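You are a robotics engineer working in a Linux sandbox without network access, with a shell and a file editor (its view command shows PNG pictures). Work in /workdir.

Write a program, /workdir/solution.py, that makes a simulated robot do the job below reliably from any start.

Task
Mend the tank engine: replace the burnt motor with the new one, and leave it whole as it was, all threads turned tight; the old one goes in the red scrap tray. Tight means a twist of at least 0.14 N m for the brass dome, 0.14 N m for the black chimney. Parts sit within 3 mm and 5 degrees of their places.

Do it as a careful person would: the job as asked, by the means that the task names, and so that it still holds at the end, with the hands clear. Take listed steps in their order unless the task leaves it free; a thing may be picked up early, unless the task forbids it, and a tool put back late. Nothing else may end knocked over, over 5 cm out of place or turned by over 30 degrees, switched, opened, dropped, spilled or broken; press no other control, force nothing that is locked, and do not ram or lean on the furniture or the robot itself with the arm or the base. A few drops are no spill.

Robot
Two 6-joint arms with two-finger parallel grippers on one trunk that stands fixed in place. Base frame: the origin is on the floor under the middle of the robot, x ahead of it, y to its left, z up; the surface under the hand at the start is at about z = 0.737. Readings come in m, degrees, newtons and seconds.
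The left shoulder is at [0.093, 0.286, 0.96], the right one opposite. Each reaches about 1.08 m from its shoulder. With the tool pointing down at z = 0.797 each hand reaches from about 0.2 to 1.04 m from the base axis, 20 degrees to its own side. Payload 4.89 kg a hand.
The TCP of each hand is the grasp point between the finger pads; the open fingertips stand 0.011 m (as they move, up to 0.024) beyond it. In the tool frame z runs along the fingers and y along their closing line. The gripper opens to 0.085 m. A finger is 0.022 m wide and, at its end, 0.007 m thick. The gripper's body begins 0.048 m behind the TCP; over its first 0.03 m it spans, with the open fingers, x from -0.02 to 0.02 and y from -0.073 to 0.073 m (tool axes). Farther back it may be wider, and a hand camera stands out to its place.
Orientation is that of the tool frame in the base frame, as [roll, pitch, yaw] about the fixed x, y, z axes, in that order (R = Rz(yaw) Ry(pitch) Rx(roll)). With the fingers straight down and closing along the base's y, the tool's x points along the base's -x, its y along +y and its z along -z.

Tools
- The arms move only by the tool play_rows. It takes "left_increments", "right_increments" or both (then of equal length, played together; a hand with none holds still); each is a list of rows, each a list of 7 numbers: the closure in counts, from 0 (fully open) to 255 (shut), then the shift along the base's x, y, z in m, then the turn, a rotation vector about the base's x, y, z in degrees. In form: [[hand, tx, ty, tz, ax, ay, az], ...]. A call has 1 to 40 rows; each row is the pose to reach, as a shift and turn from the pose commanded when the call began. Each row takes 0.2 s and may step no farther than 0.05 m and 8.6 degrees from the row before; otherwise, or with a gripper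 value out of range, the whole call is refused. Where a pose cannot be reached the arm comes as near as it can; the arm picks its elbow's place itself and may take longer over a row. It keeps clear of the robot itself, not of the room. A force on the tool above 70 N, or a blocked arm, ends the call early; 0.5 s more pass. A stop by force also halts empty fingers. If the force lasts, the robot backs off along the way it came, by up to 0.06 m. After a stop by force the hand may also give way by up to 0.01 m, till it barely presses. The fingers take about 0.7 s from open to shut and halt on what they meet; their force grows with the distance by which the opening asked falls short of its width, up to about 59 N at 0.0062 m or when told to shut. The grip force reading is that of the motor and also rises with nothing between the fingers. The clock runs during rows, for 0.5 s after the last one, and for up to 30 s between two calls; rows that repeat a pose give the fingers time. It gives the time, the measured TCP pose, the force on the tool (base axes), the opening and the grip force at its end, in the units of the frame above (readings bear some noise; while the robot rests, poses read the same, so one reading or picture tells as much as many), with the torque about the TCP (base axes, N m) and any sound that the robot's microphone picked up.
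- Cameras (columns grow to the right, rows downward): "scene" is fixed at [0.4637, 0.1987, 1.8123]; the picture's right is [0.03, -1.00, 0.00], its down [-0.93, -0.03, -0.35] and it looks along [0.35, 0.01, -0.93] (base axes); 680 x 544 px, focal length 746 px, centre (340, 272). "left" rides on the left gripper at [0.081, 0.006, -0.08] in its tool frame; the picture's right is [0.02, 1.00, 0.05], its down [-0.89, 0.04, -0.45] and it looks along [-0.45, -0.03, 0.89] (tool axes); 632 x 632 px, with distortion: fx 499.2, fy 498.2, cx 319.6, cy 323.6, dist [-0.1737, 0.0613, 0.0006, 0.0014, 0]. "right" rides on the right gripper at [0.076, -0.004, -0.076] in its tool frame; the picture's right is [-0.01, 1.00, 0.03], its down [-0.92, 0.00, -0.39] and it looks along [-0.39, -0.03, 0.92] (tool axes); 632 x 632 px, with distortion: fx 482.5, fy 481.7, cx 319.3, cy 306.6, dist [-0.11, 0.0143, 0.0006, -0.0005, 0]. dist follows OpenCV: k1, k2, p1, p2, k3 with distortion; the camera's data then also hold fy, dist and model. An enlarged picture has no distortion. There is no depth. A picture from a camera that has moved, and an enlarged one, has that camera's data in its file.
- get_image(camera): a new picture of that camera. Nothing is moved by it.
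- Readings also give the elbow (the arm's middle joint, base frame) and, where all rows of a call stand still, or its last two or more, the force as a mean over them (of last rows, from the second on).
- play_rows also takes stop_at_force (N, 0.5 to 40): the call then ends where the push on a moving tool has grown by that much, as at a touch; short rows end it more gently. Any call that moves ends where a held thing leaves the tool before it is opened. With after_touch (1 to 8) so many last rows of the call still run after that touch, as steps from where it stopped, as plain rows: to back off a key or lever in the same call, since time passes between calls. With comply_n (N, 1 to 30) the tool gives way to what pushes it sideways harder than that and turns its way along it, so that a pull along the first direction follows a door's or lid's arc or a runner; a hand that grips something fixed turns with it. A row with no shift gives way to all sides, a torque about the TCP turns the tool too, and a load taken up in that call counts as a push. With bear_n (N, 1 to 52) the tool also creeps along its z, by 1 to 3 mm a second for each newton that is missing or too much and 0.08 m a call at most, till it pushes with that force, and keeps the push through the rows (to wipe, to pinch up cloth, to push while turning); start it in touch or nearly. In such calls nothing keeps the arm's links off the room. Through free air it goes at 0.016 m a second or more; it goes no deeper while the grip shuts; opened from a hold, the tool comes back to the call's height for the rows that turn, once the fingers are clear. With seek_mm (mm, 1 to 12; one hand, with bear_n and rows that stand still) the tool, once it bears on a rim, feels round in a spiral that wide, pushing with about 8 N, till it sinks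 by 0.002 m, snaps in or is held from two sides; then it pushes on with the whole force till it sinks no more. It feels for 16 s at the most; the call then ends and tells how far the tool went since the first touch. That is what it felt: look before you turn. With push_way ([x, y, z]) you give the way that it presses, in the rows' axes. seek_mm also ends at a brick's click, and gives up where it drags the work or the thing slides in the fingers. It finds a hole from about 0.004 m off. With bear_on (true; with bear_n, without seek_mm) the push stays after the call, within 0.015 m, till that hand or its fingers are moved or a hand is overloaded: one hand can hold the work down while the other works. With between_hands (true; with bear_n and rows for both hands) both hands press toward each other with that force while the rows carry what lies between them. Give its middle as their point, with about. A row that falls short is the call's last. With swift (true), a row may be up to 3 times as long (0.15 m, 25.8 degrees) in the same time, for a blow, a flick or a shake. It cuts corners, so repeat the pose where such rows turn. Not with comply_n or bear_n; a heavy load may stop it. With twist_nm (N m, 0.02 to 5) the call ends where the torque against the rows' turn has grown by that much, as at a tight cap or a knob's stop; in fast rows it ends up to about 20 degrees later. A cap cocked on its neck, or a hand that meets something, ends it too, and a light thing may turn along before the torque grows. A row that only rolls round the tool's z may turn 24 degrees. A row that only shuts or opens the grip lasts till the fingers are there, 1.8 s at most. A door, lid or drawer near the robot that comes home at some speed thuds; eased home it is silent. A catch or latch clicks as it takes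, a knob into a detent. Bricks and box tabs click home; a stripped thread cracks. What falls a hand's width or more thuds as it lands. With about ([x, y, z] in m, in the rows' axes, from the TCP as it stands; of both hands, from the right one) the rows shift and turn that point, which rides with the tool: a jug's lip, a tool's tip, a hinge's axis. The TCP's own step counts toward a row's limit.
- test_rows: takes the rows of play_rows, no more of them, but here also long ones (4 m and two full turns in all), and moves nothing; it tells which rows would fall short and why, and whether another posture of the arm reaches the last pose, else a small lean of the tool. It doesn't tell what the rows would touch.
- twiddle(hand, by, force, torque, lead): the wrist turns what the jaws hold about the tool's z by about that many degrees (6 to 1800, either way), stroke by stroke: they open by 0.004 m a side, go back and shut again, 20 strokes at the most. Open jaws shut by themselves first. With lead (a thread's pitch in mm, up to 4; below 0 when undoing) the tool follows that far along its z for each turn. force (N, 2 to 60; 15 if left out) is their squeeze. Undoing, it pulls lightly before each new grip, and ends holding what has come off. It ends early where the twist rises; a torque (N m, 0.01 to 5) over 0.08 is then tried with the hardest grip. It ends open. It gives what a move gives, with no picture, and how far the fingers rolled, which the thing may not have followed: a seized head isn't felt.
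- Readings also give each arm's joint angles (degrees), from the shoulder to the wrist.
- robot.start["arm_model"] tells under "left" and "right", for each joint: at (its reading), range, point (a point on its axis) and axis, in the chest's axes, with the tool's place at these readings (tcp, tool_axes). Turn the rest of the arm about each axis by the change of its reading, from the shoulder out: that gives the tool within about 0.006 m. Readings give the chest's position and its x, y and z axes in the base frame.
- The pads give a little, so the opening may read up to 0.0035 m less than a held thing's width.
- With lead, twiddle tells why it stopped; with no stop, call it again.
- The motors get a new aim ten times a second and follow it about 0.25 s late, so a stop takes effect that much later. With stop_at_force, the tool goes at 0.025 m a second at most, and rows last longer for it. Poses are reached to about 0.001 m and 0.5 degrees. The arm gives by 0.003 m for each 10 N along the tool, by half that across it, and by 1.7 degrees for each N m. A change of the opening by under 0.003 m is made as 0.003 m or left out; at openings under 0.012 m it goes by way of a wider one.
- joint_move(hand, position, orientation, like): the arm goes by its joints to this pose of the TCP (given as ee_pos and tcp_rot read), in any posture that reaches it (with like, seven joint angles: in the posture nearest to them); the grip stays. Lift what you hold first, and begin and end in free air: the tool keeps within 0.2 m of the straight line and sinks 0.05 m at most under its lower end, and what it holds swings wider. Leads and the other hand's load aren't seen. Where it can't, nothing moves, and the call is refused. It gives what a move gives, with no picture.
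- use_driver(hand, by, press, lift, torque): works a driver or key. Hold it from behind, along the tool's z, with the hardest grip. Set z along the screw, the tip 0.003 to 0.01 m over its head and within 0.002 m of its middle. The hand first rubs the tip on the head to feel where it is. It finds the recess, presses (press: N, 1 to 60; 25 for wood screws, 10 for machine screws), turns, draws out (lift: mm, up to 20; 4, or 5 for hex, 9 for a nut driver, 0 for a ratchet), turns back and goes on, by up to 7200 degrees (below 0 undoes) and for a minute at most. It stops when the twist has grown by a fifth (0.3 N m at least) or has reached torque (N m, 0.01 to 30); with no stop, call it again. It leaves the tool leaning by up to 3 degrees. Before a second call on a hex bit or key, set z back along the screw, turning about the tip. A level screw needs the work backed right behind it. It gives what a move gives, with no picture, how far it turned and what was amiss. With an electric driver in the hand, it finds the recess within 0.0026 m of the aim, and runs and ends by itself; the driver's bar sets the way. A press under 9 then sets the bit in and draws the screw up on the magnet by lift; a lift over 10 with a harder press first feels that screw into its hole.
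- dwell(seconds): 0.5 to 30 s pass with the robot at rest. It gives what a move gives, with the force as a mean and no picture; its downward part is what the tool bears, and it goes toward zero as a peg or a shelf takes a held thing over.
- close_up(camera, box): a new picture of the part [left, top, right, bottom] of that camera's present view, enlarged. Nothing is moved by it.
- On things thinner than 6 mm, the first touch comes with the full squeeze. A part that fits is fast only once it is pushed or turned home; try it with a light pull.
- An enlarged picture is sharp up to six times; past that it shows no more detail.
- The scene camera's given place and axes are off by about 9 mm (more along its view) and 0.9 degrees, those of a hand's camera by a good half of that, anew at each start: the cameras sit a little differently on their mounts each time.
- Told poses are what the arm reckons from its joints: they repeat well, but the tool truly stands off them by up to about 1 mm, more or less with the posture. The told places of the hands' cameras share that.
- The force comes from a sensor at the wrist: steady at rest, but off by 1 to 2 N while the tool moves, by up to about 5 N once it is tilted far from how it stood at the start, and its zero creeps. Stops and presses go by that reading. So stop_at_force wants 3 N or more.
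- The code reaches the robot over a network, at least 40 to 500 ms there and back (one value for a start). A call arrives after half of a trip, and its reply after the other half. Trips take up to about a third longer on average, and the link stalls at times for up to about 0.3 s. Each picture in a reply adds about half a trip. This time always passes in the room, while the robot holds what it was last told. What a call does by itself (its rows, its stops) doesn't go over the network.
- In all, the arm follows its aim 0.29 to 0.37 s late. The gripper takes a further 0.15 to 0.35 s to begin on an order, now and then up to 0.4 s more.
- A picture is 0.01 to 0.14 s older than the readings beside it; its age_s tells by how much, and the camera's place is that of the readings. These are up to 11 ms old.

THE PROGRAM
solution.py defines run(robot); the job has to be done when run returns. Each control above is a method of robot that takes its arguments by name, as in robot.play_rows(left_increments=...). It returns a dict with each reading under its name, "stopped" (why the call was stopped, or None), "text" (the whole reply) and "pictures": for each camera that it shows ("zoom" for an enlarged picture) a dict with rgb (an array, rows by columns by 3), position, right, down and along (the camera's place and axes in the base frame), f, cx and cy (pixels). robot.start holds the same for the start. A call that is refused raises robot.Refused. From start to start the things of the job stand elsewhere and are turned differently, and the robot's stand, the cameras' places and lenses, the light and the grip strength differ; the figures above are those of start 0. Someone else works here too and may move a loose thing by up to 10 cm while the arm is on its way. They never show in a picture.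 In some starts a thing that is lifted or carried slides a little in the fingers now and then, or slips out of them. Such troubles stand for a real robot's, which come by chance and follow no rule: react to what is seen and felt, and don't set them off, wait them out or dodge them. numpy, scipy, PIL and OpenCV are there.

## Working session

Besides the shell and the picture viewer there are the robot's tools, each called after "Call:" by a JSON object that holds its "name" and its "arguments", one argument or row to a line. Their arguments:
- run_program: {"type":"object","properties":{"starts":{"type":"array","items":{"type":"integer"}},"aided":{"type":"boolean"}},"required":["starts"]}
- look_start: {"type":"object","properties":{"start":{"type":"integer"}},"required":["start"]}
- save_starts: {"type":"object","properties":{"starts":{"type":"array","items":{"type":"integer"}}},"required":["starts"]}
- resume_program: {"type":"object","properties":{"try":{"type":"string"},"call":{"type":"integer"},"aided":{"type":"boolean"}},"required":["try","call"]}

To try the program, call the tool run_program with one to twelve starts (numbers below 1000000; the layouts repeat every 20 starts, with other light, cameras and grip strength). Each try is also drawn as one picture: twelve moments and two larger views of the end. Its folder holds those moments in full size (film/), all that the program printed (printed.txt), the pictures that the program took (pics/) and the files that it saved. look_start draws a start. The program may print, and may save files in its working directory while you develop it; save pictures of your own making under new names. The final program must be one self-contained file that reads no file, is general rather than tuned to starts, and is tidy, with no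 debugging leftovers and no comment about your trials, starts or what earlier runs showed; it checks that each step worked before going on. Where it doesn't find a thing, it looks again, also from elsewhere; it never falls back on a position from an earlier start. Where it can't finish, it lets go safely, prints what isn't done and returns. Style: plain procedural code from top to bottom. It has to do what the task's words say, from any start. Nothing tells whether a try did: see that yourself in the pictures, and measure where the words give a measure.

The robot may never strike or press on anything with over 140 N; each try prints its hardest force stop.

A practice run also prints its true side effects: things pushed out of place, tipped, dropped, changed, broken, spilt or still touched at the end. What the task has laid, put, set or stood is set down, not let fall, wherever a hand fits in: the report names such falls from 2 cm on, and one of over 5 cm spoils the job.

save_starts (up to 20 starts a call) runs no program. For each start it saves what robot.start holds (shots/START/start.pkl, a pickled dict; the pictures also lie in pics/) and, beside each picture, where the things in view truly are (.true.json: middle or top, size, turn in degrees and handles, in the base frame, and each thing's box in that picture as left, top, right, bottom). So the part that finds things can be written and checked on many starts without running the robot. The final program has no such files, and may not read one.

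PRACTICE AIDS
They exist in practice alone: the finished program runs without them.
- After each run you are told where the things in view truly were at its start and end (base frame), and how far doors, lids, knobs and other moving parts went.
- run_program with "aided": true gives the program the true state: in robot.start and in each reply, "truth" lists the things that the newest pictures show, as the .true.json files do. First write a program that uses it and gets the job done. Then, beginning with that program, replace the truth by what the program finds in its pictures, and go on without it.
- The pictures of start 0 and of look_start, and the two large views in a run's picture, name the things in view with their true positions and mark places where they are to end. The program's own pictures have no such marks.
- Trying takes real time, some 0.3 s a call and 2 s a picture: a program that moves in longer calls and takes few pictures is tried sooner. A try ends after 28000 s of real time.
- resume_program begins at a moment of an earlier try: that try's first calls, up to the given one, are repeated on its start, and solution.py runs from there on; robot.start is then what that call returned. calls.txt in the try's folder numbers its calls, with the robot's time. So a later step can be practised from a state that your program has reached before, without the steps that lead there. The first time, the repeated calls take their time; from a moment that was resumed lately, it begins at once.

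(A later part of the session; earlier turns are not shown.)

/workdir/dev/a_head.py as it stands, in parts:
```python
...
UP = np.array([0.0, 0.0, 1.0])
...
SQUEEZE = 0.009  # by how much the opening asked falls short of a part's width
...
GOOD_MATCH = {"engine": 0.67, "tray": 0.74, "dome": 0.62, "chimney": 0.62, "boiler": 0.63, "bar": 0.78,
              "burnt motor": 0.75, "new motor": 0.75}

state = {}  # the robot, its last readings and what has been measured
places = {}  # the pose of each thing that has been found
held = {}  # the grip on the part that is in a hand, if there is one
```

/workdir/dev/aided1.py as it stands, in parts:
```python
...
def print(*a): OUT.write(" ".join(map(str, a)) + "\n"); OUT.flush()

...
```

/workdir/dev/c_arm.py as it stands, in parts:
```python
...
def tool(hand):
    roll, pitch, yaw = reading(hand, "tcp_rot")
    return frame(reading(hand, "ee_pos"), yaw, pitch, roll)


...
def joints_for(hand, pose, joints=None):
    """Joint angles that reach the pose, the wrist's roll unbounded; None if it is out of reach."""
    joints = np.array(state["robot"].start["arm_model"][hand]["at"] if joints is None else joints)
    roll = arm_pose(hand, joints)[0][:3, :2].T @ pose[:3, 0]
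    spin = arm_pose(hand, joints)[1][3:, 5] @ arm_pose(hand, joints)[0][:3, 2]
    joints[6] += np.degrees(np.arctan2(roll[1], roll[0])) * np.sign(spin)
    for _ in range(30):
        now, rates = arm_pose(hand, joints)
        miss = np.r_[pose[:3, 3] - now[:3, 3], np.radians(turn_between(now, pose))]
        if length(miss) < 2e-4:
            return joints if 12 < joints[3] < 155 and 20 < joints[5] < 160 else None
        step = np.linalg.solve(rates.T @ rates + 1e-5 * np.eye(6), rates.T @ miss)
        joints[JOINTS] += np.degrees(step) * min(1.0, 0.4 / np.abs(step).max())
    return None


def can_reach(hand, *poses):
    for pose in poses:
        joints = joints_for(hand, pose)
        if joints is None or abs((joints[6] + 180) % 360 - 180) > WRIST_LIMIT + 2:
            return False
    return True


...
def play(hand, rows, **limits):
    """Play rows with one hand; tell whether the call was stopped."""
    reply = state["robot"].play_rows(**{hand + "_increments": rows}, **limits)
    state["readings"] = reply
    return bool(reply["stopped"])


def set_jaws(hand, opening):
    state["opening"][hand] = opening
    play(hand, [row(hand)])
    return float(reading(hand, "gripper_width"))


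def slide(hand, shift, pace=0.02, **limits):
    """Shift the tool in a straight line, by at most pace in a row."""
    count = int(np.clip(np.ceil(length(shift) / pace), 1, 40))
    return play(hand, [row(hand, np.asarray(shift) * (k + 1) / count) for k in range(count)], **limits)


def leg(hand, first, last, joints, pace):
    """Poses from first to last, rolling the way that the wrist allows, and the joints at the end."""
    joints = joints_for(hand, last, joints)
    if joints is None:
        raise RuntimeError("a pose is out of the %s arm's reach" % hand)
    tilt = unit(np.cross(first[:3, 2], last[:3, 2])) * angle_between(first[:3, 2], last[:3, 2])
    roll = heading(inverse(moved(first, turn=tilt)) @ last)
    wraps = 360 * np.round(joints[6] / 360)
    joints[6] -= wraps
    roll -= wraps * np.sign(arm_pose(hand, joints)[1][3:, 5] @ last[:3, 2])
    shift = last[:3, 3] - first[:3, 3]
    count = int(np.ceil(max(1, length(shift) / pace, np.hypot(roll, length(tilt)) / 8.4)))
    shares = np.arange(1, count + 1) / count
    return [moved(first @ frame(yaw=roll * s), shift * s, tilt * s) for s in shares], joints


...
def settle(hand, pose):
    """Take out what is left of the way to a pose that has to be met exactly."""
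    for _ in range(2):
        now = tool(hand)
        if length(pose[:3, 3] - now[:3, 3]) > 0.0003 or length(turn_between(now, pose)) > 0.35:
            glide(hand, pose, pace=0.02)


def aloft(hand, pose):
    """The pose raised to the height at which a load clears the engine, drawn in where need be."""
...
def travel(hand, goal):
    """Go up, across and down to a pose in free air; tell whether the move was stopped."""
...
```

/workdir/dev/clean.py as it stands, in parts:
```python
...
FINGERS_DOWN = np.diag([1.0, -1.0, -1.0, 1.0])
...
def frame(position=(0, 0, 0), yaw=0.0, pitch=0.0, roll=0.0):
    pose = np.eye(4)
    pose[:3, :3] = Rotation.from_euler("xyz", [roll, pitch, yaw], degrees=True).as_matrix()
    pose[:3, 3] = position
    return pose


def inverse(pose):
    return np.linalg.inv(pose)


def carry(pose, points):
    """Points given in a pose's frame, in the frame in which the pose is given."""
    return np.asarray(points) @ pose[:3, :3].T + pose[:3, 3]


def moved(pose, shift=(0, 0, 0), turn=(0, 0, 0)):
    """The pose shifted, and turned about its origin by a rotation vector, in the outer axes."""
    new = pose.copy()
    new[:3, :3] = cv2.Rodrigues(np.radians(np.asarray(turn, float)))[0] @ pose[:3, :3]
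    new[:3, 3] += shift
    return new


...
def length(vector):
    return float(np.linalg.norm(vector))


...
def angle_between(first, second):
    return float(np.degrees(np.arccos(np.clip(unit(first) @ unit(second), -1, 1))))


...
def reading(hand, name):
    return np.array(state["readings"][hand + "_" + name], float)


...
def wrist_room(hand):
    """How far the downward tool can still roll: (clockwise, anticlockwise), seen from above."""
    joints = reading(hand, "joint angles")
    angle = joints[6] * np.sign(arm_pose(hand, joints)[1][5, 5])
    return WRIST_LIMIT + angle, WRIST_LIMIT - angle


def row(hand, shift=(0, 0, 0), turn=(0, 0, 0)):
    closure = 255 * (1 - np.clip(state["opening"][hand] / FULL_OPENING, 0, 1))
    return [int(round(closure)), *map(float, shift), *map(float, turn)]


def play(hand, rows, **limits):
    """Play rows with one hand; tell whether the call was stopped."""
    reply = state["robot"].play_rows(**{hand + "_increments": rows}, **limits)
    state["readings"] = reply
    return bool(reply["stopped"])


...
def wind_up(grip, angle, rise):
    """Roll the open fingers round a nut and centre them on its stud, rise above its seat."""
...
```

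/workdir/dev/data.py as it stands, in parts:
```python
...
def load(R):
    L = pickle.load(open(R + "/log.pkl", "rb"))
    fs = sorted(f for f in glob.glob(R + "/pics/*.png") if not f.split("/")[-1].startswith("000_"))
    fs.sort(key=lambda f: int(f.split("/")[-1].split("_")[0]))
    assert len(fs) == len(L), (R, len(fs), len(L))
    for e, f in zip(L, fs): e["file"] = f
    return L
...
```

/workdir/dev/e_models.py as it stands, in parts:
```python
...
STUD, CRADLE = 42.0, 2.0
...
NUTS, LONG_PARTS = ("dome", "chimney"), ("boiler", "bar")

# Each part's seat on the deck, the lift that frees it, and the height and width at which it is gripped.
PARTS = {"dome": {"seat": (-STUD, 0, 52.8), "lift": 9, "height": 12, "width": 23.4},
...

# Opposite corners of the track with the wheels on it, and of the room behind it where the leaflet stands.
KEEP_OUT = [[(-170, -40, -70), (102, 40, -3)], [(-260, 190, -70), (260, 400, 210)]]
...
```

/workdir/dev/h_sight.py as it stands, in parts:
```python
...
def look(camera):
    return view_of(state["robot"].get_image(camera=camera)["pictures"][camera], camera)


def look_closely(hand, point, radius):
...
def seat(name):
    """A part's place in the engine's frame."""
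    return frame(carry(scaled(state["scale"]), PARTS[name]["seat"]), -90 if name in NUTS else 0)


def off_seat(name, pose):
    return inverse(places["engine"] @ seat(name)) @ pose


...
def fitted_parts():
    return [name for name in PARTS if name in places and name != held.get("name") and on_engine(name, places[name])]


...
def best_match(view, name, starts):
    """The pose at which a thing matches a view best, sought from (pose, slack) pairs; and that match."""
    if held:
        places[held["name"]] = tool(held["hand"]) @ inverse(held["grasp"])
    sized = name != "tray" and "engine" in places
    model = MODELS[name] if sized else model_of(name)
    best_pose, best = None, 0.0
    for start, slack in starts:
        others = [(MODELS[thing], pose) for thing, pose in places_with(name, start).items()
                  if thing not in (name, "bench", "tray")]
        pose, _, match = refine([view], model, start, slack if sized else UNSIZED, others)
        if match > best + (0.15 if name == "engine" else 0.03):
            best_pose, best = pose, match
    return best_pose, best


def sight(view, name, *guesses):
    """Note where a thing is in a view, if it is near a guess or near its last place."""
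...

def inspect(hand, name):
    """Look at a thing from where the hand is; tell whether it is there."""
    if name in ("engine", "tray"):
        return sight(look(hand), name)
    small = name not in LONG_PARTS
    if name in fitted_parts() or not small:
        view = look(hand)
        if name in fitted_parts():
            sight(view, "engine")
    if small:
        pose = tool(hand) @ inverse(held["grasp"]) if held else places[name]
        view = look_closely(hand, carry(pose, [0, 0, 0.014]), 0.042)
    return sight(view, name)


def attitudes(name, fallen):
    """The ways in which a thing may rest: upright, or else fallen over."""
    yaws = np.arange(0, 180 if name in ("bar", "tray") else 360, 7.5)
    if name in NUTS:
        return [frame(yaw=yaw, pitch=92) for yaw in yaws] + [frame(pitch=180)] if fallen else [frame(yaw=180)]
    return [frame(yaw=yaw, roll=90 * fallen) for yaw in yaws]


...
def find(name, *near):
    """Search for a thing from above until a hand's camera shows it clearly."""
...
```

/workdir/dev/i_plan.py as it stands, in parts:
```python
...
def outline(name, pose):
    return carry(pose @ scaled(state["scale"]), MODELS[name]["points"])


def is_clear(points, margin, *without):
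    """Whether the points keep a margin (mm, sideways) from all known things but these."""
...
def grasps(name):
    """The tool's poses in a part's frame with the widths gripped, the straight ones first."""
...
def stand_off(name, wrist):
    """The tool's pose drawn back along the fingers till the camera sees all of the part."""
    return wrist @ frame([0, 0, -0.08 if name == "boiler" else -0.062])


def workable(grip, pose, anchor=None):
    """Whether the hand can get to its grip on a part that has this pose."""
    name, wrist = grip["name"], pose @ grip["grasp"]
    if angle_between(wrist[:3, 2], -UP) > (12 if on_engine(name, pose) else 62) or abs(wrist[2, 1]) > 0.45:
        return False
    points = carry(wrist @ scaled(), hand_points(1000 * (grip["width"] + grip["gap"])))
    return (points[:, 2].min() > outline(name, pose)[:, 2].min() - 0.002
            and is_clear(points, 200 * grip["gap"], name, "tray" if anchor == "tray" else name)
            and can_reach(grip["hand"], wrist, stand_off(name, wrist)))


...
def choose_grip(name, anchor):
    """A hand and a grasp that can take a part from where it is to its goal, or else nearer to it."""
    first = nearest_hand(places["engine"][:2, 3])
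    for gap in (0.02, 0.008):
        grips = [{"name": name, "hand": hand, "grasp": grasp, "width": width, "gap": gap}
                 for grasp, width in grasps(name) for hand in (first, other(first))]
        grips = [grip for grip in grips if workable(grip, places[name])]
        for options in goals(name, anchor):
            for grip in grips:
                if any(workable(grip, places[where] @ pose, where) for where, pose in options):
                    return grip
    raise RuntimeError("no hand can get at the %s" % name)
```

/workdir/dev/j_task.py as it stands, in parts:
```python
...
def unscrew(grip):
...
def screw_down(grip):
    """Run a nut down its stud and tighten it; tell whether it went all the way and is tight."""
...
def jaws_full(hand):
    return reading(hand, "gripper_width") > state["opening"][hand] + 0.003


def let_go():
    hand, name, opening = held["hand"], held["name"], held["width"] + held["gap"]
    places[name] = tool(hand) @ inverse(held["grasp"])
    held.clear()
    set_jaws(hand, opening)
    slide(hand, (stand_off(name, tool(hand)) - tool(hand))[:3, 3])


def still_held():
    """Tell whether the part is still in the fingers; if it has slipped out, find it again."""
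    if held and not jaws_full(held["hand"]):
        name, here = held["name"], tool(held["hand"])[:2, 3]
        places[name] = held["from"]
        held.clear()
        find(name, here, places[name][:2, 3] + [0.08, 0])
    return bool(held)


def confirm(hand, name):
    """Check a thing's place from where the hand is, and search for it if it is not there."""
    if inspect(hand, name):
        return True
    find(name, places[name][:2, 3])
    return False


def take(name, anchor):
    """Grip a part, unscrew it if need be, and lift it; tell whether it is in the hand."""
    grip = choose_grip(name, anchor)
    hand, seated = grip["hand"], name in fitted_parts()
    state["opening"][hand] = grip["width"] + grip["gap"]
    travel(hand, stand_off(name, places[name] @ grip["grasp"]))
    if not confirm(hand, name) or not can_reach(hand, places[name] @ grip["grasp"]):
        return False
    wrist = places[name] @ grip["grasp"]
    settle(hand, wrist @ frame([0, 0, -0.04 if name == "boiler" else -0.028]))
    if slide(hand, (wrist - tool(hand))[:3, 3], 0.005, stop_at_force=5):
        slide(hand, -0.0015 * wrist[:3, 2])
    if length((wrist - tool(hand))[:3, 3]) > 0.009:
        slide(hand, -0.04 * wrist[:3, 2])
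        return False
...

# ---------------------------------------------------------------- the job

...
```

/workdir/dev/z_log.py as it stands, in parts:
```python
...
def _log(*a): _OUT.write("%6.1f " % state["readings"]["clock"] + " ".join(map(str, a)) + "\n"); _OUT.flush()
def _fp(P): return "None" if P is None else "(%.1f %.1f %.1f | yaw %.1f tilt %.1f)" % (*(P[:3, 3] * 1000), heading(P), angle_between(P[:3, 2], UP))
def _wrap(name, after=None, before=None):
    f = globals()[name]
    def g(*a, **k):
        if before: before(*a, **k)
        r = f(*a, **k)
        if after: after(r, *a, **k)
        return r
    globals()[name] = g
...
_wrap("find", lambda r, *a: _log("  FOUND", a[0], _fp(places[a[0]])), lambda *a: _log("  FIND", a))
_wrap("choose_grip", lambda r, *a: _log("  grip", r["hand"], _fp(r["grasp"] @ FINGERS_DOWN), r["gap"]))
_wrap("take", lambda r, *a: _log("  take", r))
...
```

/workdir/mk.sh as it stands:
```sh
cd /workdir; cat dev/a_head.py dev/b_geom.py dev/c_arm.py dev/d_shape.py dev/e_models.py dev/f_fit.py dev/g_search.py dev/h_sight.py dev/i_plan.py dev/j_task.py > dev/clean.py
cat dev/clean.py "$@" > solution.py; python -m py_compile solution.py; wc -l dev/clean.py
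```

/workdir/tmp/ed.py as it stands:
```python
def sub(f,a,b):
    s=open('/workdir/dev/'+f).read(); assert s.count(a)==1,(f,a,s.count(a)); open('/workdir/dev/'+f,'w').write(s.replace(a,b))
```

View /workdir/tmp/m.png

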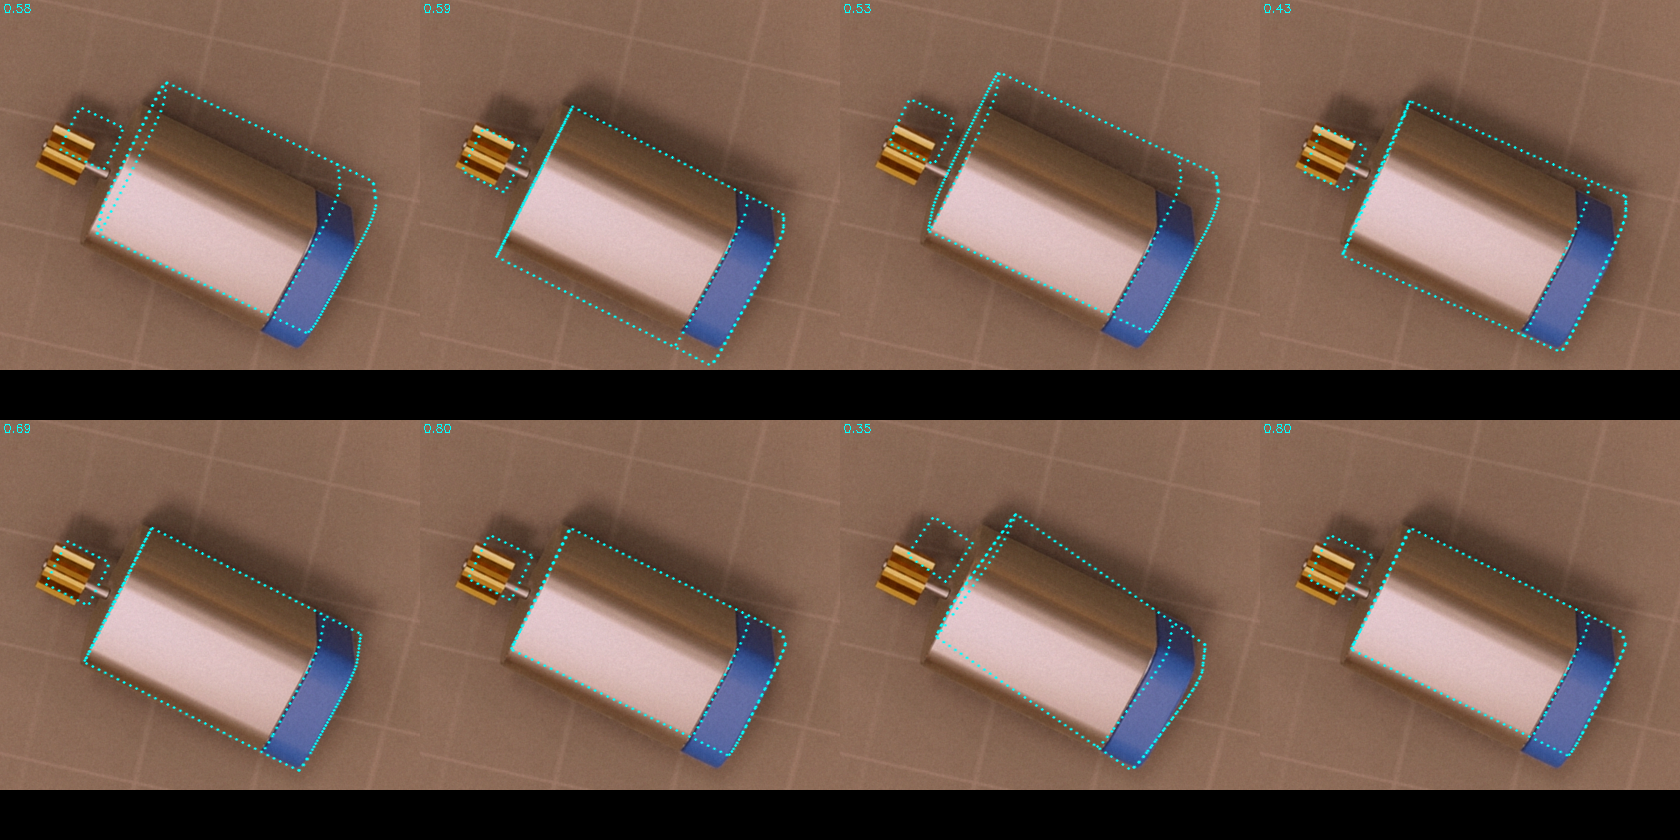

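```bash
cd /workdir && python - <<'E'
exec(open('tmp/ed.py').read())
sub('a_head.py','"new motor": 0.75}','"new motor": 0.7}')
sub('c_arm.py','''    state["readings"] = reply
''','''    state["readings"] = reply
    if held:
        places[held["name"]] = tool(held["hand"]) @ inverse(held["grasp"])
''')
sub('h_sight.py','''    if held:
        places[held["name"]] = tool(held["hand"]) @ inverse(held["grasp"])
''','')
s=open('dev/h_sight.py').read()
a=s.index('def inspect'); b=s.index('def attitudes')
s=s[:a]+'''def inspect(hand, name):
    """Look at a thing from where the hand is; tell whether it is there."""
    large, fitted = name in ("engine", "tray", *LONG_PARTS), name in fitted_parts()
    view = look(hand) if large or fitted else None
    if fitted:
        sight(view, "engine")
    if not large:
        view = look_closely(hand, carry(places[name], 0.014 * UP), 0.042)
    return sight(view, name)


'''+s[b:]
open('dev/h_sight.py','w').write(s)

s=open('dev/e_models.py').read()
a=s.index("# Each part's seat"); b=s.index('# Opposite corners')
s=s[:a]+'''# Each part's seat on the deck, the height and width at which it is gripped, and its way out of
# the seat. The boiler's way leans forward, clear of the cab's roof.
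PARTS = {"dome": {"seat": (-STUD, 0, 52.8), "height": 12, "width": 23.4, "way": [(0, 0, 14)]},
         "chimney": {"seat": (STUD, 0, 52.8), "height": 23, "width": 22.0, "way": [(0, 0, 14)]},
         "boiler": {"seat": (0, 0, 0), "height": 24, "width": 50.6, "way": [(0, 0, 16), (3.5, 0, 79)]},
         "bar": {"seat": (0, 0, 20.7), "height": 9.5, "width": 21.3, "way": [(0, 0, 46)]},
         "burnt motor": {"seat": (CRADLE, 0, 0), "height": 15, "width": 25.3, "way": [(0, 0, 13)]},
         "new motor": {"seat": (CRADLE, 0, 0), "height": 15, "width": 25.3, "way": [(0, 0, 13)]}}

'''+s[b:]
open('dev/e_models.py','w').write(s)

s=open('dev/j_task.py').read()
a=s.index("def let_go"); b=s.index('# ---------------------------------------------------------------- the job')
s=s[:a]+'''def let_go():
    hand, name, opening = held["hand"], held["name"], held["width"] + held["gap"]
    held.clear()
    set_jaws(hand, opening)
    slide_to(hand, stand_off(name, tool(hand)))


def still_held():
    """Tell whether the part is still in the fingers; if it has slipped out, find it again."""
    if held and not jaws_full(held["hand"]):
        name, here = held["name"], tool(held["hand"])[:2, 3]
        places[name] = held["from"]
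        held.clear()
        find(name, here, places[name][:2, 3] + [0.08, 0])
    return bool(held)


def confirm(hand, name):
    """Check a thing's place from where the hand is, and search for it if it is not there."""
    if inspect(hand, name):
        return True
    find(name, places[name][:2, 3])
    return False


def reach_for(grip):
    """Put the open fingers round a part; tell whether it was where expected and they got there."""
    hand, name = grip["hand"], grip["name"]
    state["opening"][hand] = grip["width"] + grip["gap"]
    travel(hand, stand_off(name, places[name] @ grip["grasp"]))
    if not confirm(hand, name) or not can_reach(hand, places[name] @ grip["grasp"]):
        return False
    wrist = places[name] @ grip["grasp"]
    settle(hand, wrist @ frame([0, 0, -0.04 if name == "boiler" else -0.028]))
    if slide_to(hand, wrist, 0.005, stop_at_force=5):
        slide(hand, -0.0015 * wrist[:3, 2])
    if length((wrist - tool(hand))[:3, 3]) > 0.009:
        slide(hand, -0.04 * wrist[:3, 2])
        return False
    grip["grasp"] = inverse(places[name]) @ tool(hand)
    return True


def lift_out():
    """Draw the held part out of its seat; if it catches, put it back and let go."""
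    hand, start = held["hand"], tool(held["hand"])
    for point in np.array(PARTS[held["name"]]["way"]) / 1000:
        if slide_to(hand, moved(start, places["engine"][:3, :3] @ point), 0.005, stop_at_force=7):
            if jaws_full(hand):
                slide_to(hand, start, 0.004, stop_at_force=10)
                let_go()
            return


def take(grip):
    """Grip a part, unscrew it if need be, and lift it; tell whether it is in the hand."""
    hand, name = grip["hand"], grip["name"]
    if not reach_for(grip):
        return False
    fitted = name in fitted_parts()
    if fitted and name in NUTS:
        unscrew(grip)
    else:
        set_jaws(hand, grip["width"] - SQUEEZE)
    held.update(grip, **{"from": places[name]})
    if fitted:
        lift_out()
    else:
        slide(hand, 0.03 * UP, 0.01)
    return still_held()


def insert(pose):
    """Feel the held part into its seat on the engine; tell whether it got there."""
    hand, name = held["hand"], held["name"]
    way_in = np.array([*PARTS[name]["way"][::-1], (0, 0, -3)]) / 1000

    def wrist(shift):
        return places["engine"] @ moved(pose, shift) @ held["grasp"]

    for offset in np.array([(0, 0, 0), (0, 0, 0), (1, 0, 0), (-1, 0, 0), (0, 1, 0), (0, -1, 0)]) / 1000:
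        travel(hand, wrist(way_in[0] + 0.008 * UP))
        if not (still_held() and inspect(hand, "engine") and inspect(hand, name)
                and workable(held, places["engine"] @ pose, slack=0.5)):
            return False
        settle(hand, wrist(way_in[0] + offset))
        for point in way_in[1:]:
            pace = 0.002 if length((wrist(point) - tool(hand))[:3, 3]) < 0.025 else 0.004
            if not jaws_full(hand) or slide_to(hand, wrist(point + offset), pace, stop_at_force=4):
                break
        if not still_held():
            return False
        if off_seat(name, places[name])[2, 3] < (0.0048 if name in NUTS else 0.002):
            return True
        slide_to(hand, wrist(way_in[0] + offset), 0.01)
    return False


def set_down(pose, tolerance):
    """Lower the held part till it touches; tell whether that was at most so much above this pose."""
    hand, wrist = held["hand"], pose @ held["grasp"]
    travel(hand, moved(wrist, 0.04 * UP))
    if jaws_full(hand):
        slide(hand, -0.06 * UP, 0.004, stop_at_force=4)
    if not still_held():
        return False
    if (tool(hand) - wrist)[2, 3] < tolerance:
        return True
    slide(hand, 0.02 * UP, 0.01)
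    return False


def carry_over(anchor, pose):
    """Carry the held part over a pose in an anchor's frame; tell whether it can go down there."""
    hand = held["hand"]
    for _ in range(3):
        if not (still_held() and workable(held, places[anchor] @ pose, anchor, slack=0.5)):
            return False
        travel(hand, aloft(hand, places[anchor] @ pose @ held["grasp"]))
        if still_held() and (anchor == "bench" or confirm(hand, anchor)):
            return True
    return False


def put(anchor):
    """Set the held part down at its goal, or else on a free spot, let go and look at it."""
    hand, name, tolerance = held["hand"], held["name"], 0.0
    for where, pose in (option for options in goals(name, anchor) for option in options):
        if carry_over(where, pose):
            tolerance += 0.01 * (where != "engine")
            if insert(pose) if where == "engine" else set_down(places[where] @ pose, tolerance):
                if where == "engine" and name in NUTS:
                    held["grasp"] = next(grasps(name))[0]
                    if screw_down(held):
                        state["tight"].add(name)
                let_go()
                confirm(hand, name)
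        if not held:
            return
    raise RuntimeError("there is no place to put the %s" % name)


def is_at(name, anchor):
    if anchor == "bench":
        return places[name][2, 2] > 0.9 and is_clear(outline(name, places[name]), 15, name)
    if anchor == "tray":
        return np.all(np.abs(carry(inverse(places["tray"]), outline(name, places[name]))) < [0.062, 0.05, 0.04])
    miss = off_seat(name, places[name])
    aligned = name in state["tight"] if name in NUTS else (abs if name == "bar" else float)(miss[0, 0]) > 0.998
    return aligned and length(miss[:3, 3]) < 0.0027 and angle_between(miss[:3, 2], UP) < 3.5


def bring(name, anchor):
    """Move a part to the bench, the tray or its seat on the engine, and see that it is there."""
    for _ in range(9):
        grip = choose_grip(name, anchor)
        if grip is None:
            find(name, places[name][:2, 3])
        elif take(grip):
            put(anchor)
            if is_at(name, anchor):
                break
    if not is_at(name, anchor):
        raise RuntimeError("the %s did not get to the %s" % (name, anchor))


'''+s[b:]
open('dev/j_task.py','w').write(s)
sub('c_arm.py','''def leg(''','''def slide_to(hand, pose, pace=0.02, **limits):
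    return slide(hand, (pose - tool(hand))[:3, 3], pace, **limits)


def leg(''')
sub('i_plan.py','''    raise RuntimeError("no hand can get at the %s" % name)
''','''    return None
''')
E
grep -n "tray" runs/013_start4[135]/out.txt | grep match | tail -8 | cut -c1-150
```

```text
runs/013_start45/out.txt:14:  44.9     v10 tray match 0.93 (911.1 8.5 755.4 | yaw 111.5 tilt 0.1) d (-2.1 0.8 0.6 | yaw -1.0 tilt 0.1) 
runs/013_start45/out.txt:15:  44.9     v10 tray match 0.88 (910.0 11.2 755.7 | yaw 110.8 tilt 0.1) d (-1.4 1.5 0.8 | yaw 5.8 tilt 0.1) 
runs/013_start45/out.txt:16:  44.9     v10 tray match 0.29 (892.1 91.3 754.3 | yaw 165.2 tilt 0.0) d (2.0 -0.6 -0.5 | yaw 0.2 tilt 0.0) 
runs/013_start45/out.txt:17:  44.9     v10 tray match 0.34 (937.1 -57.6 754.3 | yaw 112.4 tilt 0.0) d (3.9 2.8 -0.5 | yaw -0.1 tilt 0.0) 
runs/013_start45/out.txt:18:  44.9     v10 tray match 0.27 (935.2 -78.4 755.3 | yaw 80.3 tilt 0.0) d (-2.9 -3.1 0.4 | yaw -2.2 tilt 0.0) 
runs/013_start45/out.txt:19:  44.9     v10 tray match 0.18 (815.1 -133.2 755.1 | yaw 75.3 tilt 0.0) d (-8.8 -0.8 0.3 | yaw 0.3 tilt 0.0) 
runs/013_start45/out.txt:20:  44.9     v10 tray match 0.93 (910.9 8.6 755.9 | yaw 111.5 tilt 0.2) d (0.2 0.2 0.5 | yaw 0.0 tilt 0.1) 
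runs/013_start45/out.txt:86: 277.3     v28 tray match 0.85 (909.8 10.3 756.6 | yaw 111.5 tilt 0.2) d (2.0 0.3 0.7 | yaw -0.0 tilt 0.2) 
```

```bash
cd /workdir && python - <<'E'
exec(open('tmp/ed.py').read())
sub('j_task.py','''    """Check a thing's place from where the hand is, and search for it if it is not there."""
    if inspect(hand, name):
        return True
    find(name, places[name][:2, 3])
    return False
''','''    """Look at a thing from where the hand is, else search for it; tell whether it has stayed put."""
    if inspect(hand, name):
        return True
    here, opening, before = tool(hand), state["opening"][hand], places[name]
    find(name, before[:2, 3])
    if length((places[name] - before)[:3, 3]) > 0.005:
        return False
    state["opening"][hand] = opening
    travel(hand, here)
    return True
''')
sub('j_task.py','''    for _ in range(3):
        if not (still_held() and workable(held, places[anchor] @ pose, anchor, slack=0.5)):''','''    for _ in range(3):
        if not (still_held() and workable(held, places[anchor] @ pose, anchor)):''')
sub('j_task.py','''        if not (still_held() and inspect(hand, "engine") and inspect(hand, name)
                and workable(held, places["engine"] @ pose, slack=0.5)):''','''        seen = still_held() and inspect(hand, "engine") and inspect(hand, name)
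        if not seen or not workable(held, places["engine"] @ pose):''')
sub('i_plan.py','''    """Whether the hand can get to its grip on a part that has this pose."""''','''    """Whether the hand can have this grip on a part at this pose; a grip it has gets more leeway."""''')
sub('i_plan.py','''    return (points[:, 2].min() > outline(name, pose)[:, 2].min() - 0.002
            and is_clear(points, 200 * grip["gap"], name, "tray" if anchor == "tray" else name)''','''    depth, margin = (0.015, 1) if grip is held else (0.002, 200 * grip["gap"])
    return (points[:, 2].min() > outline(name, pose)[:, 2].min() - depth
            and is_clear(points, margin, name, "tray" if anchor == "tray" else name)''')
s=open('dev/z_log.py').read()
import re
s=re.sub(r'_wrap\("lower".*\n','''_wrap("insert", lambda r, p: _log("  lower engine", r, held and "short %.1f" % (1000 * off_seat(held["name"], places[held["name"]])[2, 3])))
_wrap("set_down", lambda r, p, t: _log("  lower down", _fp(inverse(places["bench"]) @ p), r, held and "short %.1f" % (1000 * (places[held["name"]] - p)[2, 3])))
''',s)
s=s.replace('lambda r, *a: _log("  grip", r["hand"], _fp(r["grasp"] @ FINGERS_DOWN), r["gap"])','lambda r, *a: _log("  grip", r["hand"], _fp(r["grasp"] @ FINGERS_DOWN), r["gap"]) if r else _log("Error no grip")')
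open('dev/z_log.py','w').write(s)
open('dev/z_break.py','w').write('''
_run2 = _run
def _run(robot):
    _run2(robot)
    for name in NUTS:
        grip = choose_grip(name, "bench"); hand = grip["hand"]
        reach_for(grip); wind_up(grip, -max(0, 70 - wrist_room(hand)[1]), 0)
        play(hand, [row(hand)] * 3); z = reading(hand, "moment")[2]
        set_jaws(hand, grip["width"] - SQUEEZE); T = []
        for k in range(16):
            play(hand, [row(hand, turn=(0.7 if k < 9 else 3) * UP)] * 2); T.append(round(float(z - reading(hand, "moment")[2]), 2))
        print(name, T)
''')
E
sh mk.sh dev/z_log.py dev/z_break.py; python -m pyflakes dev/clean.py 2>&1 | head
```

```text
1260 dev/clean.py
python3.13: No module named pyflakes
```

Call:
{"name": "run_program", "arguments": {
  "starts": [58,44,47,48]
}}

```text
start 58: the program ran to its end; ended at 596 s after 339 calls; force stops 0; side effects: engine chimney is still touched; engine dome was turned back after it was tightened; picture: runs/014_start58/film.png
truly, at the start (base frame, m): new motor middle [0.665, -0.241, 0.766], turned -7.0 degrees; saddle tank boiler middle [0.697, -0.021, 0.829], turned -81.0 degrees; brass dome middle [0.692, 0.011, 0.866], turned 114.0 degrees; black chimney middle [0.705, -0.068, 0.871], turned -164.0 degrees; engine scrap top [0.728, 0.261, 0.76], turned -90.0 degrees; tank engine chassis middle [0.694, 0.003, 0.818], turned -81.0 degrees; red scrap tray middle [0.728, 0.261, 0.768], turned -90.0 degrees; engine project board middle [0.712, 0.006, 0.772], turned -81.0 degrees
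truly, at the end (base frame, m): saddle tank boiler middle [0.697, -0.022, 0.829], turned -81.0 degrees; brass dome middle [0.692, 0.01, 0.865], turned -178.0 degrees; black chimney middle [0.705, -0.069, 0.871], turned -89.0 degrees; burnt motor middle [0.727, 0.261, 0.77], turned -81.0 degrees; engine scrap top [0.728, 0.261, 0.76], turned -90.0 degrees; tank engine chassis middle [0.693, 0.003, 0.818], turned -81.0 degrees; engine project board middle [0.712, 0.006, 0.772], turned -81.0 degrees; engine leaflet middle [0.97, 0.049, 0.876], turned -83.0 degrees; red scrap tray middle [0.728, 0.261, 0.768], turned -90.0 degrees
The engine is mended, both nuts are tight and the burnt motor is in the scrap tray.
dome [0.07, 0.04, 0.23, 0.19, 0.2, 0.12, 0.18, 0.12, 0.06, 0.04, 0.03, 0.0, 0.02, 0.01, 0.0, 0.01]
chimney [0.17, 0.33, 0.32, 0.25, 0.27, 0.25, 0.25, 0.19, 0.2, 0.17, 0.16, 0.13, 0.09, 0.01, 0.0, 0.01]

start 44: the program ran to its end; ended at 620 s after 343 calls; force stops 0; side effects: engine chimney is still touched; engine dome was turned back after it was tightened; picture: runs/014_start44/film.png
truly, at the start (base frame, m): new motor middle [0.728, -0.212, 0.758], turned 121.0 degrees; saddle tank boiler middle [0.754, -0.012, 0.823], turned -91.0 degrees; brass dome middle [0.754, 0.021, 0.86], turned -91.0 degrees; black chimney middle [0.753, -0.062, 0.866], turned -91.0 degrees; engine scrap top [0.839, 0.289, 0.751], turned -89.0 degrees; red scrap tray middle [0.839, 0.289, 0.759], turned -89.0 degrees; tank engine chassis middle [0.754, 0.013, 0.812], turned -91.0 degrees
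truly, at the end (base frame, m): saddle tank boiler middle [0.754, -0.014, 0.823], turned -90.0 degrees; brass dome middle [0.754, 0.02, 0.86], turned 63.0 degrees; black chimney middle [0.753, -0.063, 0.866], turned 72.0 degrees; burnt motor middle [0.84, 0.288, 0.761], turned -91.0 degrees; engine scrap top [0.839, 0.289, 0.751], turned -89.0 degrees; tank engine chassis middle [0.754, 0.012, 0.812], turned -90.0 degrees; engine project board middle [0.774, 0.013, 0.763], turned -91.0 degrees; engine leaflet middle [1.045, 0.006, 0.867], turned -90.0 degrees; red scrap tray middle [0.839, 0.289, 0.759], turned -89.0 degrees
The engine is mended, both nuts are tight and the burnt motor is in the scrap tray.
dome [0.17, 0.14, 0.13, 0.11, 0.11, 0.1, 0.09, 0.09, 0.06, 0.04, 0.03, 0.01, 0.03, 0.02, 0.01, 0.02]
chimney [0.23, 0.22, 0.21, 0.19, 0.17, 0.16, 0.17, 0.14, 0.15, 0.12, 0.1, 0.04, 0.04, 0.02, 0.02, 0.01]

start 47: the program ran to its end; ended at 671 s after 365 calls; force stops 0; side effects: engine chimney is still touched; engine dome was turned back after it was tightened; picture: runs/014_start47/film.png
truly, at the start (base frame, m): new motor middle [0.711, -0.123, 0.767], turned 150.0 degrees; saddle tank boiler middle [0.745, 0.11, 0.834], turned -81.0 degrees; brass dome middle [0.74, 0.144, 0.874], turned -139.0 degrees; black chimney middle [0.753, 0.06, 0.879], turned -81.0 degrees; engine scrap top [0.804, 0.409, 0.761], turned -159.0 degrees; tank engine chassis middle [0.741, 0.136, 0.823], turned -81.0 degrees; red scrap tray middle [0.804, 0.409, 0.768], turned -159.0 degrees
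truly, at the end (base frame, m): saddle tank boiler middle [0.745, 0.109, 0.836], turned -82.0 degrees; brass dome middle [0.741, 0.144, 0.875], turned -165.0 degrees; black chimney middle [0.754, 0.059, 0.881], turned -142.0 degrees; burnt motor middle [0.803, 0.411, 0.771], turned -82.0 degrees; engine scrap top [0.804, 0.409, 0.761], turned -159.0 degrees; tank engine chassis middle [0.741, 0.136, 0.824], turned -82.0 degrees; engine project board middle [0.761, 0.139, 0.773], turned -81.0 degrees; engine leaflet middle [1.032, 0.14, 0.876], turned -83.0 degrees; red scrap tray middle [0.804, 0.409, 0.768], turned -159.0 degrees
The engine is mended, both nuts are tight and the burnt motor is in the scrap tray.
dome [0.21, 0.19, 0.18, 0.08, 0.14, 0.13, 0.13, 0.11, 0.07, -0.02, 0.04, 0.0, 0.01, 0.02, 0.03, 0.04]
chimney [0.24, 0.26, 0.26, 0.26, 0.22, 0.23, 0.22, 0.2, 0.2, 0.16, 0.09, 0.1, 0.06, 0.05, 0.03, 0.01]

start 48: the program ran to its end; ended at 752 s after 359 calls; force stops 0; side effects: engine chimney is still touched; engine dome was turned back after it was tightened; picture: runs/014_start48/film.png
truly, at the start (base frame, m): new motor middle [0.659, -0.067, 0.754], turned -112.0 degrees; saddle tank boiler middle [0.72, 0.143, 0.819], turned -82.0 degrees; brass dome middle [0.716, 0.176, 0.857], turned 175.0 degrees; black chimney middle [0.727, 0.094, 0.862], turned -82.0 degrees; engine scrap top [0.76, 0.445, 0.748], turned -32.0 degrees; tank engine chassis middle [0.717, 0.168, 0.808], turned -82.0 degrees; red scrap tray middle [0.76, 0.445, 0.756], turned -32.0 degrees; engine project board middle [0.736, 0.171, 0.76], turned -82.0 degrees
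truly, at the end (base frame, m): saddle tank boiler middle [0.72, 0.143, 0.819], turned -82.0 degrees; brass dome middle [0.715, 0.175, 0.856], turned 48.0 degrees; black chimney middle [0.726, 0.094, 0.862], turned 118.0 degrees; burnt motor middle [0.761, 0.446, 0.758], turned -82.0 degrees; tank engine chassis middle [0.716, 0.168, 0.808], turned -82.0 degrees; engine project board middle [0.736, 0.171, 0.76], turned -82.0 degrees; engine leaflet middle [1.001, 0.189, 0.864], turned -80.0 degrees; red scrap tray middle [0.76, 0.445, 0.756], turned -32.0 degrees
The engine is mended, both nuts are tight and the burnt motor is in the scrap tray.
dome [0.04, 0.2, 0.21, 0.07, 0.18, 0.13, 0.09, 0.14, 0.13, 0.08, 0.01, 0.03, 0.02, 0.03, 0.03, 0.02]
chimney [0.17, 0.19, 0.18, 0.2, 0.17, 0.15, 0.18, 0.12, 0.15, 0.12, 0.12, 0.06, 0.06, 0.04, 0.03, 0.02]
```

```bash
cd /workdir && python dev/summ.py 014; grep "engine match\|BRING\|surveyed" runs/014_start47/out.txt | tail -38 | sed 's/ d (.*//; s/engine match//; s/  */ /g' | tr '\n' ';' | cut -c1-2400; echo; grep screwed runs/014*/out.txt | cut -c10-
```

```text
014_start44 619.7 twist 0.23 0.24 seat 1.1 1.1 0.2 0.2 217.1 0.5 0.5 0.2 0.2 1.0 1.0  
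      chimn>ben 192.5 v19 chimney match 1.00 d (0.8 -2.7 -0.2 -0.0 t0.2)
      boile>ben 219.9 v21 boiler match 0.75 d (-0.5 -0.4 -5.2 0.2 t0.3)
      new m>eng 279.5 v28 new motor match 0.97 d (-0.5 -0.1 2.7 0.0 t0.2)
      boile>eng 345.2 TEXT right {} [-0.2 0.7 -0.5] stopped in row 5 (right hand): the held thing left the tool; the commanded pose is now the measured one
      345.2 boile>eng FIND boiler
      350.4 FOUND boiler (546.9 -10.6 729.7 -85.1 t0.2) 5s m0.96
      boile>eng 356.3 v42 boiler match 0.69 d (-1.1 -0.3 2.0 -0.0 t0.1)
014_start47 670.5 twist 0.26 0.3 seat 0.8 0.8 0.2 0.2 0.7 0.7 0.9 0.9 1.2 1.2  
      new m>eng 280.7 v28 new motor match 0.97 d (-1.8 -0.5 3.6 0.0 t0.1)
      chimn>eng 637.0 v67 chimney match 0.95 d (1.0 -3.8 1.9 -0.3 t3.5)
014_start48 751.7 twist 0.26 0.24 seat 0.1 0.1 0.3 0.3 0.2 0.2 0.2 0.2 0.2 0.2 slid bar>eng
      boile>ben 256.3 TEXT left {'stop_at_force': 7} [ 0.1 0.7 -0.6] stopped in row 13 (left hand): the held thing left the tool; the commanded pose is now the measured one
      256.3 boile>ben FIND boiler
      262.1 FOUND boiler (722.6 136.1 793.8 -82.3 t0.0) 6s m0.95
      boile>ben 262.1 take False
014_start58 596.1 twist 0.28 0.28 seat 0.5 0.5 0.9 0.9 0.5 0.5 0.4 0.4 0.6 0.6  
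      28.2 FOUND engine (698.4 -27.6 797.6 -81.2 t0.3) 21s m0.93
 23.4 v5 0.93 (748.9 102.1 804.1 | yaw -81.5 tilt 0.1); 38.2 surveyed (747.5 102.0 806.4 | yaw -81.5 tilt 0.1) 1.024601076064888; 56.7 BRING ('dome', 'bench'); 65.9 v14 0.92 (748.0 101.9 806.4 | yaw -81.2 tilt 0.1); 123.8 BRING ('chimney', 'bench'); 126.8 v17 0.95 (747.1 102.1 806.2 | yaw -81.7 tilt 0.1); 195.8 BRING ('boiler', 'bench'); 200.4 v20 0.95 (747.7 101.9 806.5 | yaw -81.4 tilt 0.2); 224.3 BRING ('bar', 'bench'); 227.8 v22 0.94 (747.5 101.9 806.8 | yaw -81.4 tilt 0.2); 249.2 BRING ('burnt motor', 'tray'); 253.5 v24 0.92 (747.4 101.9 806.8 | yaw -81.4 tilt 0.2); 274.6 BRING ('new motor', 'engine'); 294.2 v29 0.94 (747.4 101.6 806.6 | yaw -81.6 tilt 0.3); 296.4 v30 0.92 (746.9 102.0 806.6 | yaw -81.6 tilt 0.4); 305.7 v32 0.90 (747.2 102.0 806.5 | yaw -81.6 tilt 0.3); 305.7 BRING ('bar', 'engine'); 322.8 v35 0.92 (747.4 101.6 806.9 | yaw -81.6 tilt 0.4); 324.5 v36 0.93 (747.0 101.8 806.0 | yaw -81.6 tilt 0.7); 334.7 v38 0.92 (747.1 101.5 806.9 | yaw -81.6 tilt 0.4); 334.7 BRING ('boiler', 'engine'); 350.9 v40 0.97 (747.1 101.6 806.9 | yaw -81.2 tilt 0.4); 352.7 v41 0.87 (747.5 101.9 807.1 | yaw -81.6 tilt 0.4); 366.4 v43 0.96 (747.3 101.8 806.5 | yaw -81.6 tilt 0.3); 366.4 BRING ('dome', 'engine'); 382.6 v45 0.89 (747.7 101.9 806.5 | yaw -81.4 tilt 0.2); 384.4 v46 0.87 (747.6 101.8 806.7 | yaw -81.4 tilt 0.2); 464.9 v48 0.99 (746.9 102.2 807.6 | yaw -81.8 tilt 0.7); 464.9 BRING ('chimney', 'engine'); 480.9 v51 0.96 (746.3 102.5 807.7 | yaw -81.8 tilt 0.6); 482.6 v52 0.96 (746.3 102.2 807.8 | yaw -81.9 tilt 0.7); 490.6 v54 0.98 (746.4 102.0 807.8 | yaw -81.9 tilt 0.7); 498.4 v56 0.96 (746.5 102.3 807.8 | yaw -81.9 tilt 0.7); 506.2 v58 0.92 (746.5 102.3 807.8 | yaw -81.9 tilt 0.7); 514.0 v60 0.95 (746.4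 102.2 807.7 | yaw -81.9 tilt 0.7); 593.6 v62 1.00 (747.1 102.5 807.5 | yaw -82.0 tilt 0.7); 602.1 v64 0.98 (746.8 101.8 808.3 | yaw -82.1 tilt 0.9); 637.0 v66 0.97 (749.1 100.8 806.3 | yaw -81.1 tilt 0.8);

start44/out.txt: 461.1   screwed True [0.0, 0.01, 0.0, -0.06, 0.01, 0.01, 0.0, 0.0, -0.01, 0.2, 0.19, 0.19, 0.18, 0.23]
start44/out.txt: 543.5   screwed True [0.02, 0.0, 0.0, -0.01, 0.0, -0.13, -0.01, 0.0, 0.0, -0.01, 0.0, 0.16, 0.2, 0.24]
start47/out.txt: 461.8   screwed True [0.02, 0.02, 0.02, 0.0, 0.01, -0.06, 0.01, 0.02, 0.02, 0.02, 0.01, 0.21, 0.13, 0.26]
start47/out.txt: 590.3   screwed True [0.01, 0.01, -0.01, -0.11, 0.0, 0.02, 0.02, 0.01, -0.02, 0.12, 0.2, 0.22, 0.21, 0.3]
start48/out.txt: 558.8   screwed True [-0.08, -0.01, -0.01, -0.01, -0.01, 0.02, -0.02, 0.04, 0.11, 0.1, 0.17, 0.18, 0.02, 0.26]
start48/out.txt: 664.8   screwed True [0.01, 0.0, -0.01, -0.02, -0.11, -0.01, -0.01, -0.01, -0.01, 0.09, 0.13, 0.14, 0.18, 0.24]
start58/out.txt: 427.6   screwed True [0.04, 0.03, 0.02, 0.03, 0.05, -0.08, 0.03, 0.03, 0.03, 0.04, 0.04, 0.24, 0.26, 0.28]
start58/out.txt: 522.7   screwed True [-0.08, 0.02, 0.01, 0.02, 0.02, 0.04, 0.17, 0.18, 0.18, 0.1, 0.21, 0.2, 0.23, 0.28]
```

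```bash
cd /workdir && grep -A14 "482.6" runs/014_start47/out.txt | head -16 | sed 's/  */ /g' | cut -c1-140; awk '$0 ~ /twist_nm/ {print}' runs/014_start48/calls.txt | cut -c1-60 | head -12; python - <<E
import pickle,numpy as np
np.set_printoptions(suppress=True,precision=4,linewidth=160)
for R,a,b in (('47',484,522),('48',540,560)):
  C=pickle.load(open('runs/014_start%s/calls.pkl'%R,'rb'))
  for i,c in enumerate(C):
    if a<c['clock']<b and (R=='48' or c['limits']):
        h=c['hand']; print(i,c['clock'],h,np.array(c[h+'_ee_pos']),c[h+'_tcp_rot'],c[h+'_force'],c[h+'_moment'],c[h+'_gripper_width'],len(c['rows']))
E
grep -n " 54[0-9]\.\| 55[0-2]\." runs/014_start48/calls.txt | cut -c1-100
```

```text
 482.6 v52 engine match 0.96 (746.3 102.2 807.8 | yaw -81.9 tilt 0.7) d (0.3 -0.1 0.1 | yaw -0.1 tilt 0.1) 
 482.6 v53 chimney match 0.93 (752.2 59.5 883.8 | yaw -171.8 tilt 0.8) d (-0.1 0.3 0.4 | yaw -0.0 tilt 0.3) HELD
 490.6 v54 engine match 0.98 (746.4 102.0 807.8 | yaw -81.9 tilt 0.7) d (0.2 0.1 0.0 | yaw -0.0 tilt 0.0) 
 490.6 v55 chimney match 0.93 (750.9 59.1 883.2 | yaw -171.6 tilt 0.6) d (-0.1 -0.0 -0.1 | yaw 0.0 tilt 0.1) HELD
 498.4 v56 engine match 0.96 (746.5 102.3 807.8 | yaw -81.9 tilt 0.7) d (-0.3 0.1 -0.0 | yaw 0.0 tilt 0.0) 
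 498.4 v57 chimney match 0.92 (751.7 59.5 883.3 | yaw -172.0 tilt 0.9) d (-0.3 -0.2 -0.4 | yaw -0.1 tilt 0.1) HELD
 506.2 v58 engine match 0.92 (746.5 102.3 807.8 | yaw -81.9 tilt 0.7) d (-0.0 -0.0 -0.0 | yaw -0.0 tilt 0.0) 
 506.2 v59 chimney match 0.94 (751.6 60.1 883.6 | yaw -172.1 tilt 0.9) d (-0.2 -0.0 -0.3 | yaw -0.0 tilt 0.0) HELD
 514.0 v60 engine match 0.95 (746.4 102.2 807.7 | yaw -81.9 tilt 0.7) d (0.1 -0.1 -0.0 | yaw -0.0 tilt 0.0) 
 514.0 v61 chimney match 0.93 (752.3 60.0 883.4 | yaw -172.2 tilt 0.9) d (-0.4 -0.2 -0.2 | yaw -0.1 tilt 0.0) HELD
 520.2 lower engine True short 1.9
 532.0 roll -340 False room -0 [3.1 0.3 1.2] [ 0.06 -0.08 0.02] 0.022
 543.2 roll -340 False room -0 [-0.1 0.7 1.7] [ 0.05 -0.14 0.02] 0.0224
 560.2 roll -340 False room -0 [ 0. 0.6 -0.1] [ 0. -0.01 0.01] 0.0224
 576.0 TEXT left {'twist_nm': 0.08} [2.9 0.8 0. ] stopped in row 27 (left hand): the torque grew by the amount asked; the commanded pose is 
 576.0 roll -340 True room 126 [2.9 0.8 0. ] [ 0.03 -0.06 -0.11] 0.022
197 488.2 left [0.7512 0.059  0.9103] [-179.6, 0.8, -171.9] [-0.5, -0.1, 0.3] [0.03, -0.11, 0.02] 0.0224 9
202 496.1 left [0.7512 0.0592 0.9102] [-179.6, 0.6, -171.8] [0.0, -0.7, 1.1] [0.11, -0.05, 0.02] 0.0224 9
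207 504.0 left [0.7519 0.0586 0.9102] [-179.2, 0.3, -171.6] [-0.2, -0.5, 0.6] [0.12, -0.1, 0.0] 0.0224 9
212 511.8 left [0.7521 0.0609 0.9102] [-179.2, 0.3, -171.6] [-0.4, -0.2, 0.8] [0.02, -0.12, 0.0] 0.0224 9
217 520.2 left [0.753  0.0598 0.9042] [-179.3, 0.5, -171.9] [1.7, 0.3, 0.8] [0.02, -0.03, 0.02] 0.0224 9
195 540.5 left [0.7164 0.1759 0.8734] [179.9, 0.0, 74.5] [0.2, 0.4, 0.5] [-0.06, 0.04, -0.01] 0.0361 2
196 542.0 left [0.7164 0.1761 0.8743] [179.9, 0.0, 74.5] [0.2, 0.2, 0.2] [-0.04, 0.05, -0.01] 0.0361 2
197 543.4 left [0.7164 0.176  0.8743] [179.7, -0.6, 74.5] [0.5, 0.6, 0.6] [-0.09, 0.08, -0.01] 0.0361 2
198 545.0 left [0.7163 0.176  0.8743] [179.7, -0.6, 74.5] [0.4, 0.7, 0.8] [-0.1, 0.07, -0.01] 0.0361 3
199 547.5 left [0.7163 0.176  0.8744] [179.7, -0.6, 74.5] [0.2, 2.1, 0.7] [-0.27, 0.14, 0.02] 0.0227 1
200 548.9 left [0.7161 0.1761 0.8744] [179.7, -0.5, 72.8] [0.1, -0.6, 0.3] [-0.14, -0.09, -0.02] 0.0227 2
201 550.3 left [0.7161 0.1761 0.8744] [179.7, -0.5, 70.7] [-0.4, 1.4, 1.8] [-0.39, 0.13, 0.04] 0.0227 2
202 551.7 left [0.7162 0.1761 0.8744] [179.7, -0.4, 68.7] [-0.2, 2.0, 1.2] [-0.11, 0.11, 0.11] 0.0227 2
203 553.1 left [0.7162 0.1762 0.8744] [179.7, -0.4, 67.0] [-0.6, 1.9, 1.3] [-0.44, 0.08, 0.1] 0.0227 2
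204 554.5 left [0.7162 0.1761 0.8744] [179.7, -0.4, 65.2] [-0.9, 4.1, 0.6] [-0.23, 0.02, 0.17] 0.0227 2
205 556.0 left [0.7162 0.1761 0.8744] [179.7, -0.4, 63.1] [-0.9, 1.8, 1.3] [-0.3, 0.05, 0.18] 0.0227 2
206 557.4 left [0.7162 0.1762 0.8744] [179.7, -0.3, 61.2] [0.8, 0.6, 0.7] [0.27, 0.19, 0.02] 0.0227 2
207 558.8 left [0.7162 0.1763 0.8744] [179.7, -0.3, 59.2] [-1.2, 4.0, 0.6] [-0.13, -0.01, 0.26] 0.0227 2
247:247 540.5 s play_rows
248:248 542.0 s play_rows
249:249 543.4 s play_rows
250:250 545.0 s play_rows
251:251 547.5 s play_rows
252:252 548.9 s play_rows
253:253 550.3 s play_rows
254:254 551.7 s play_rows
```

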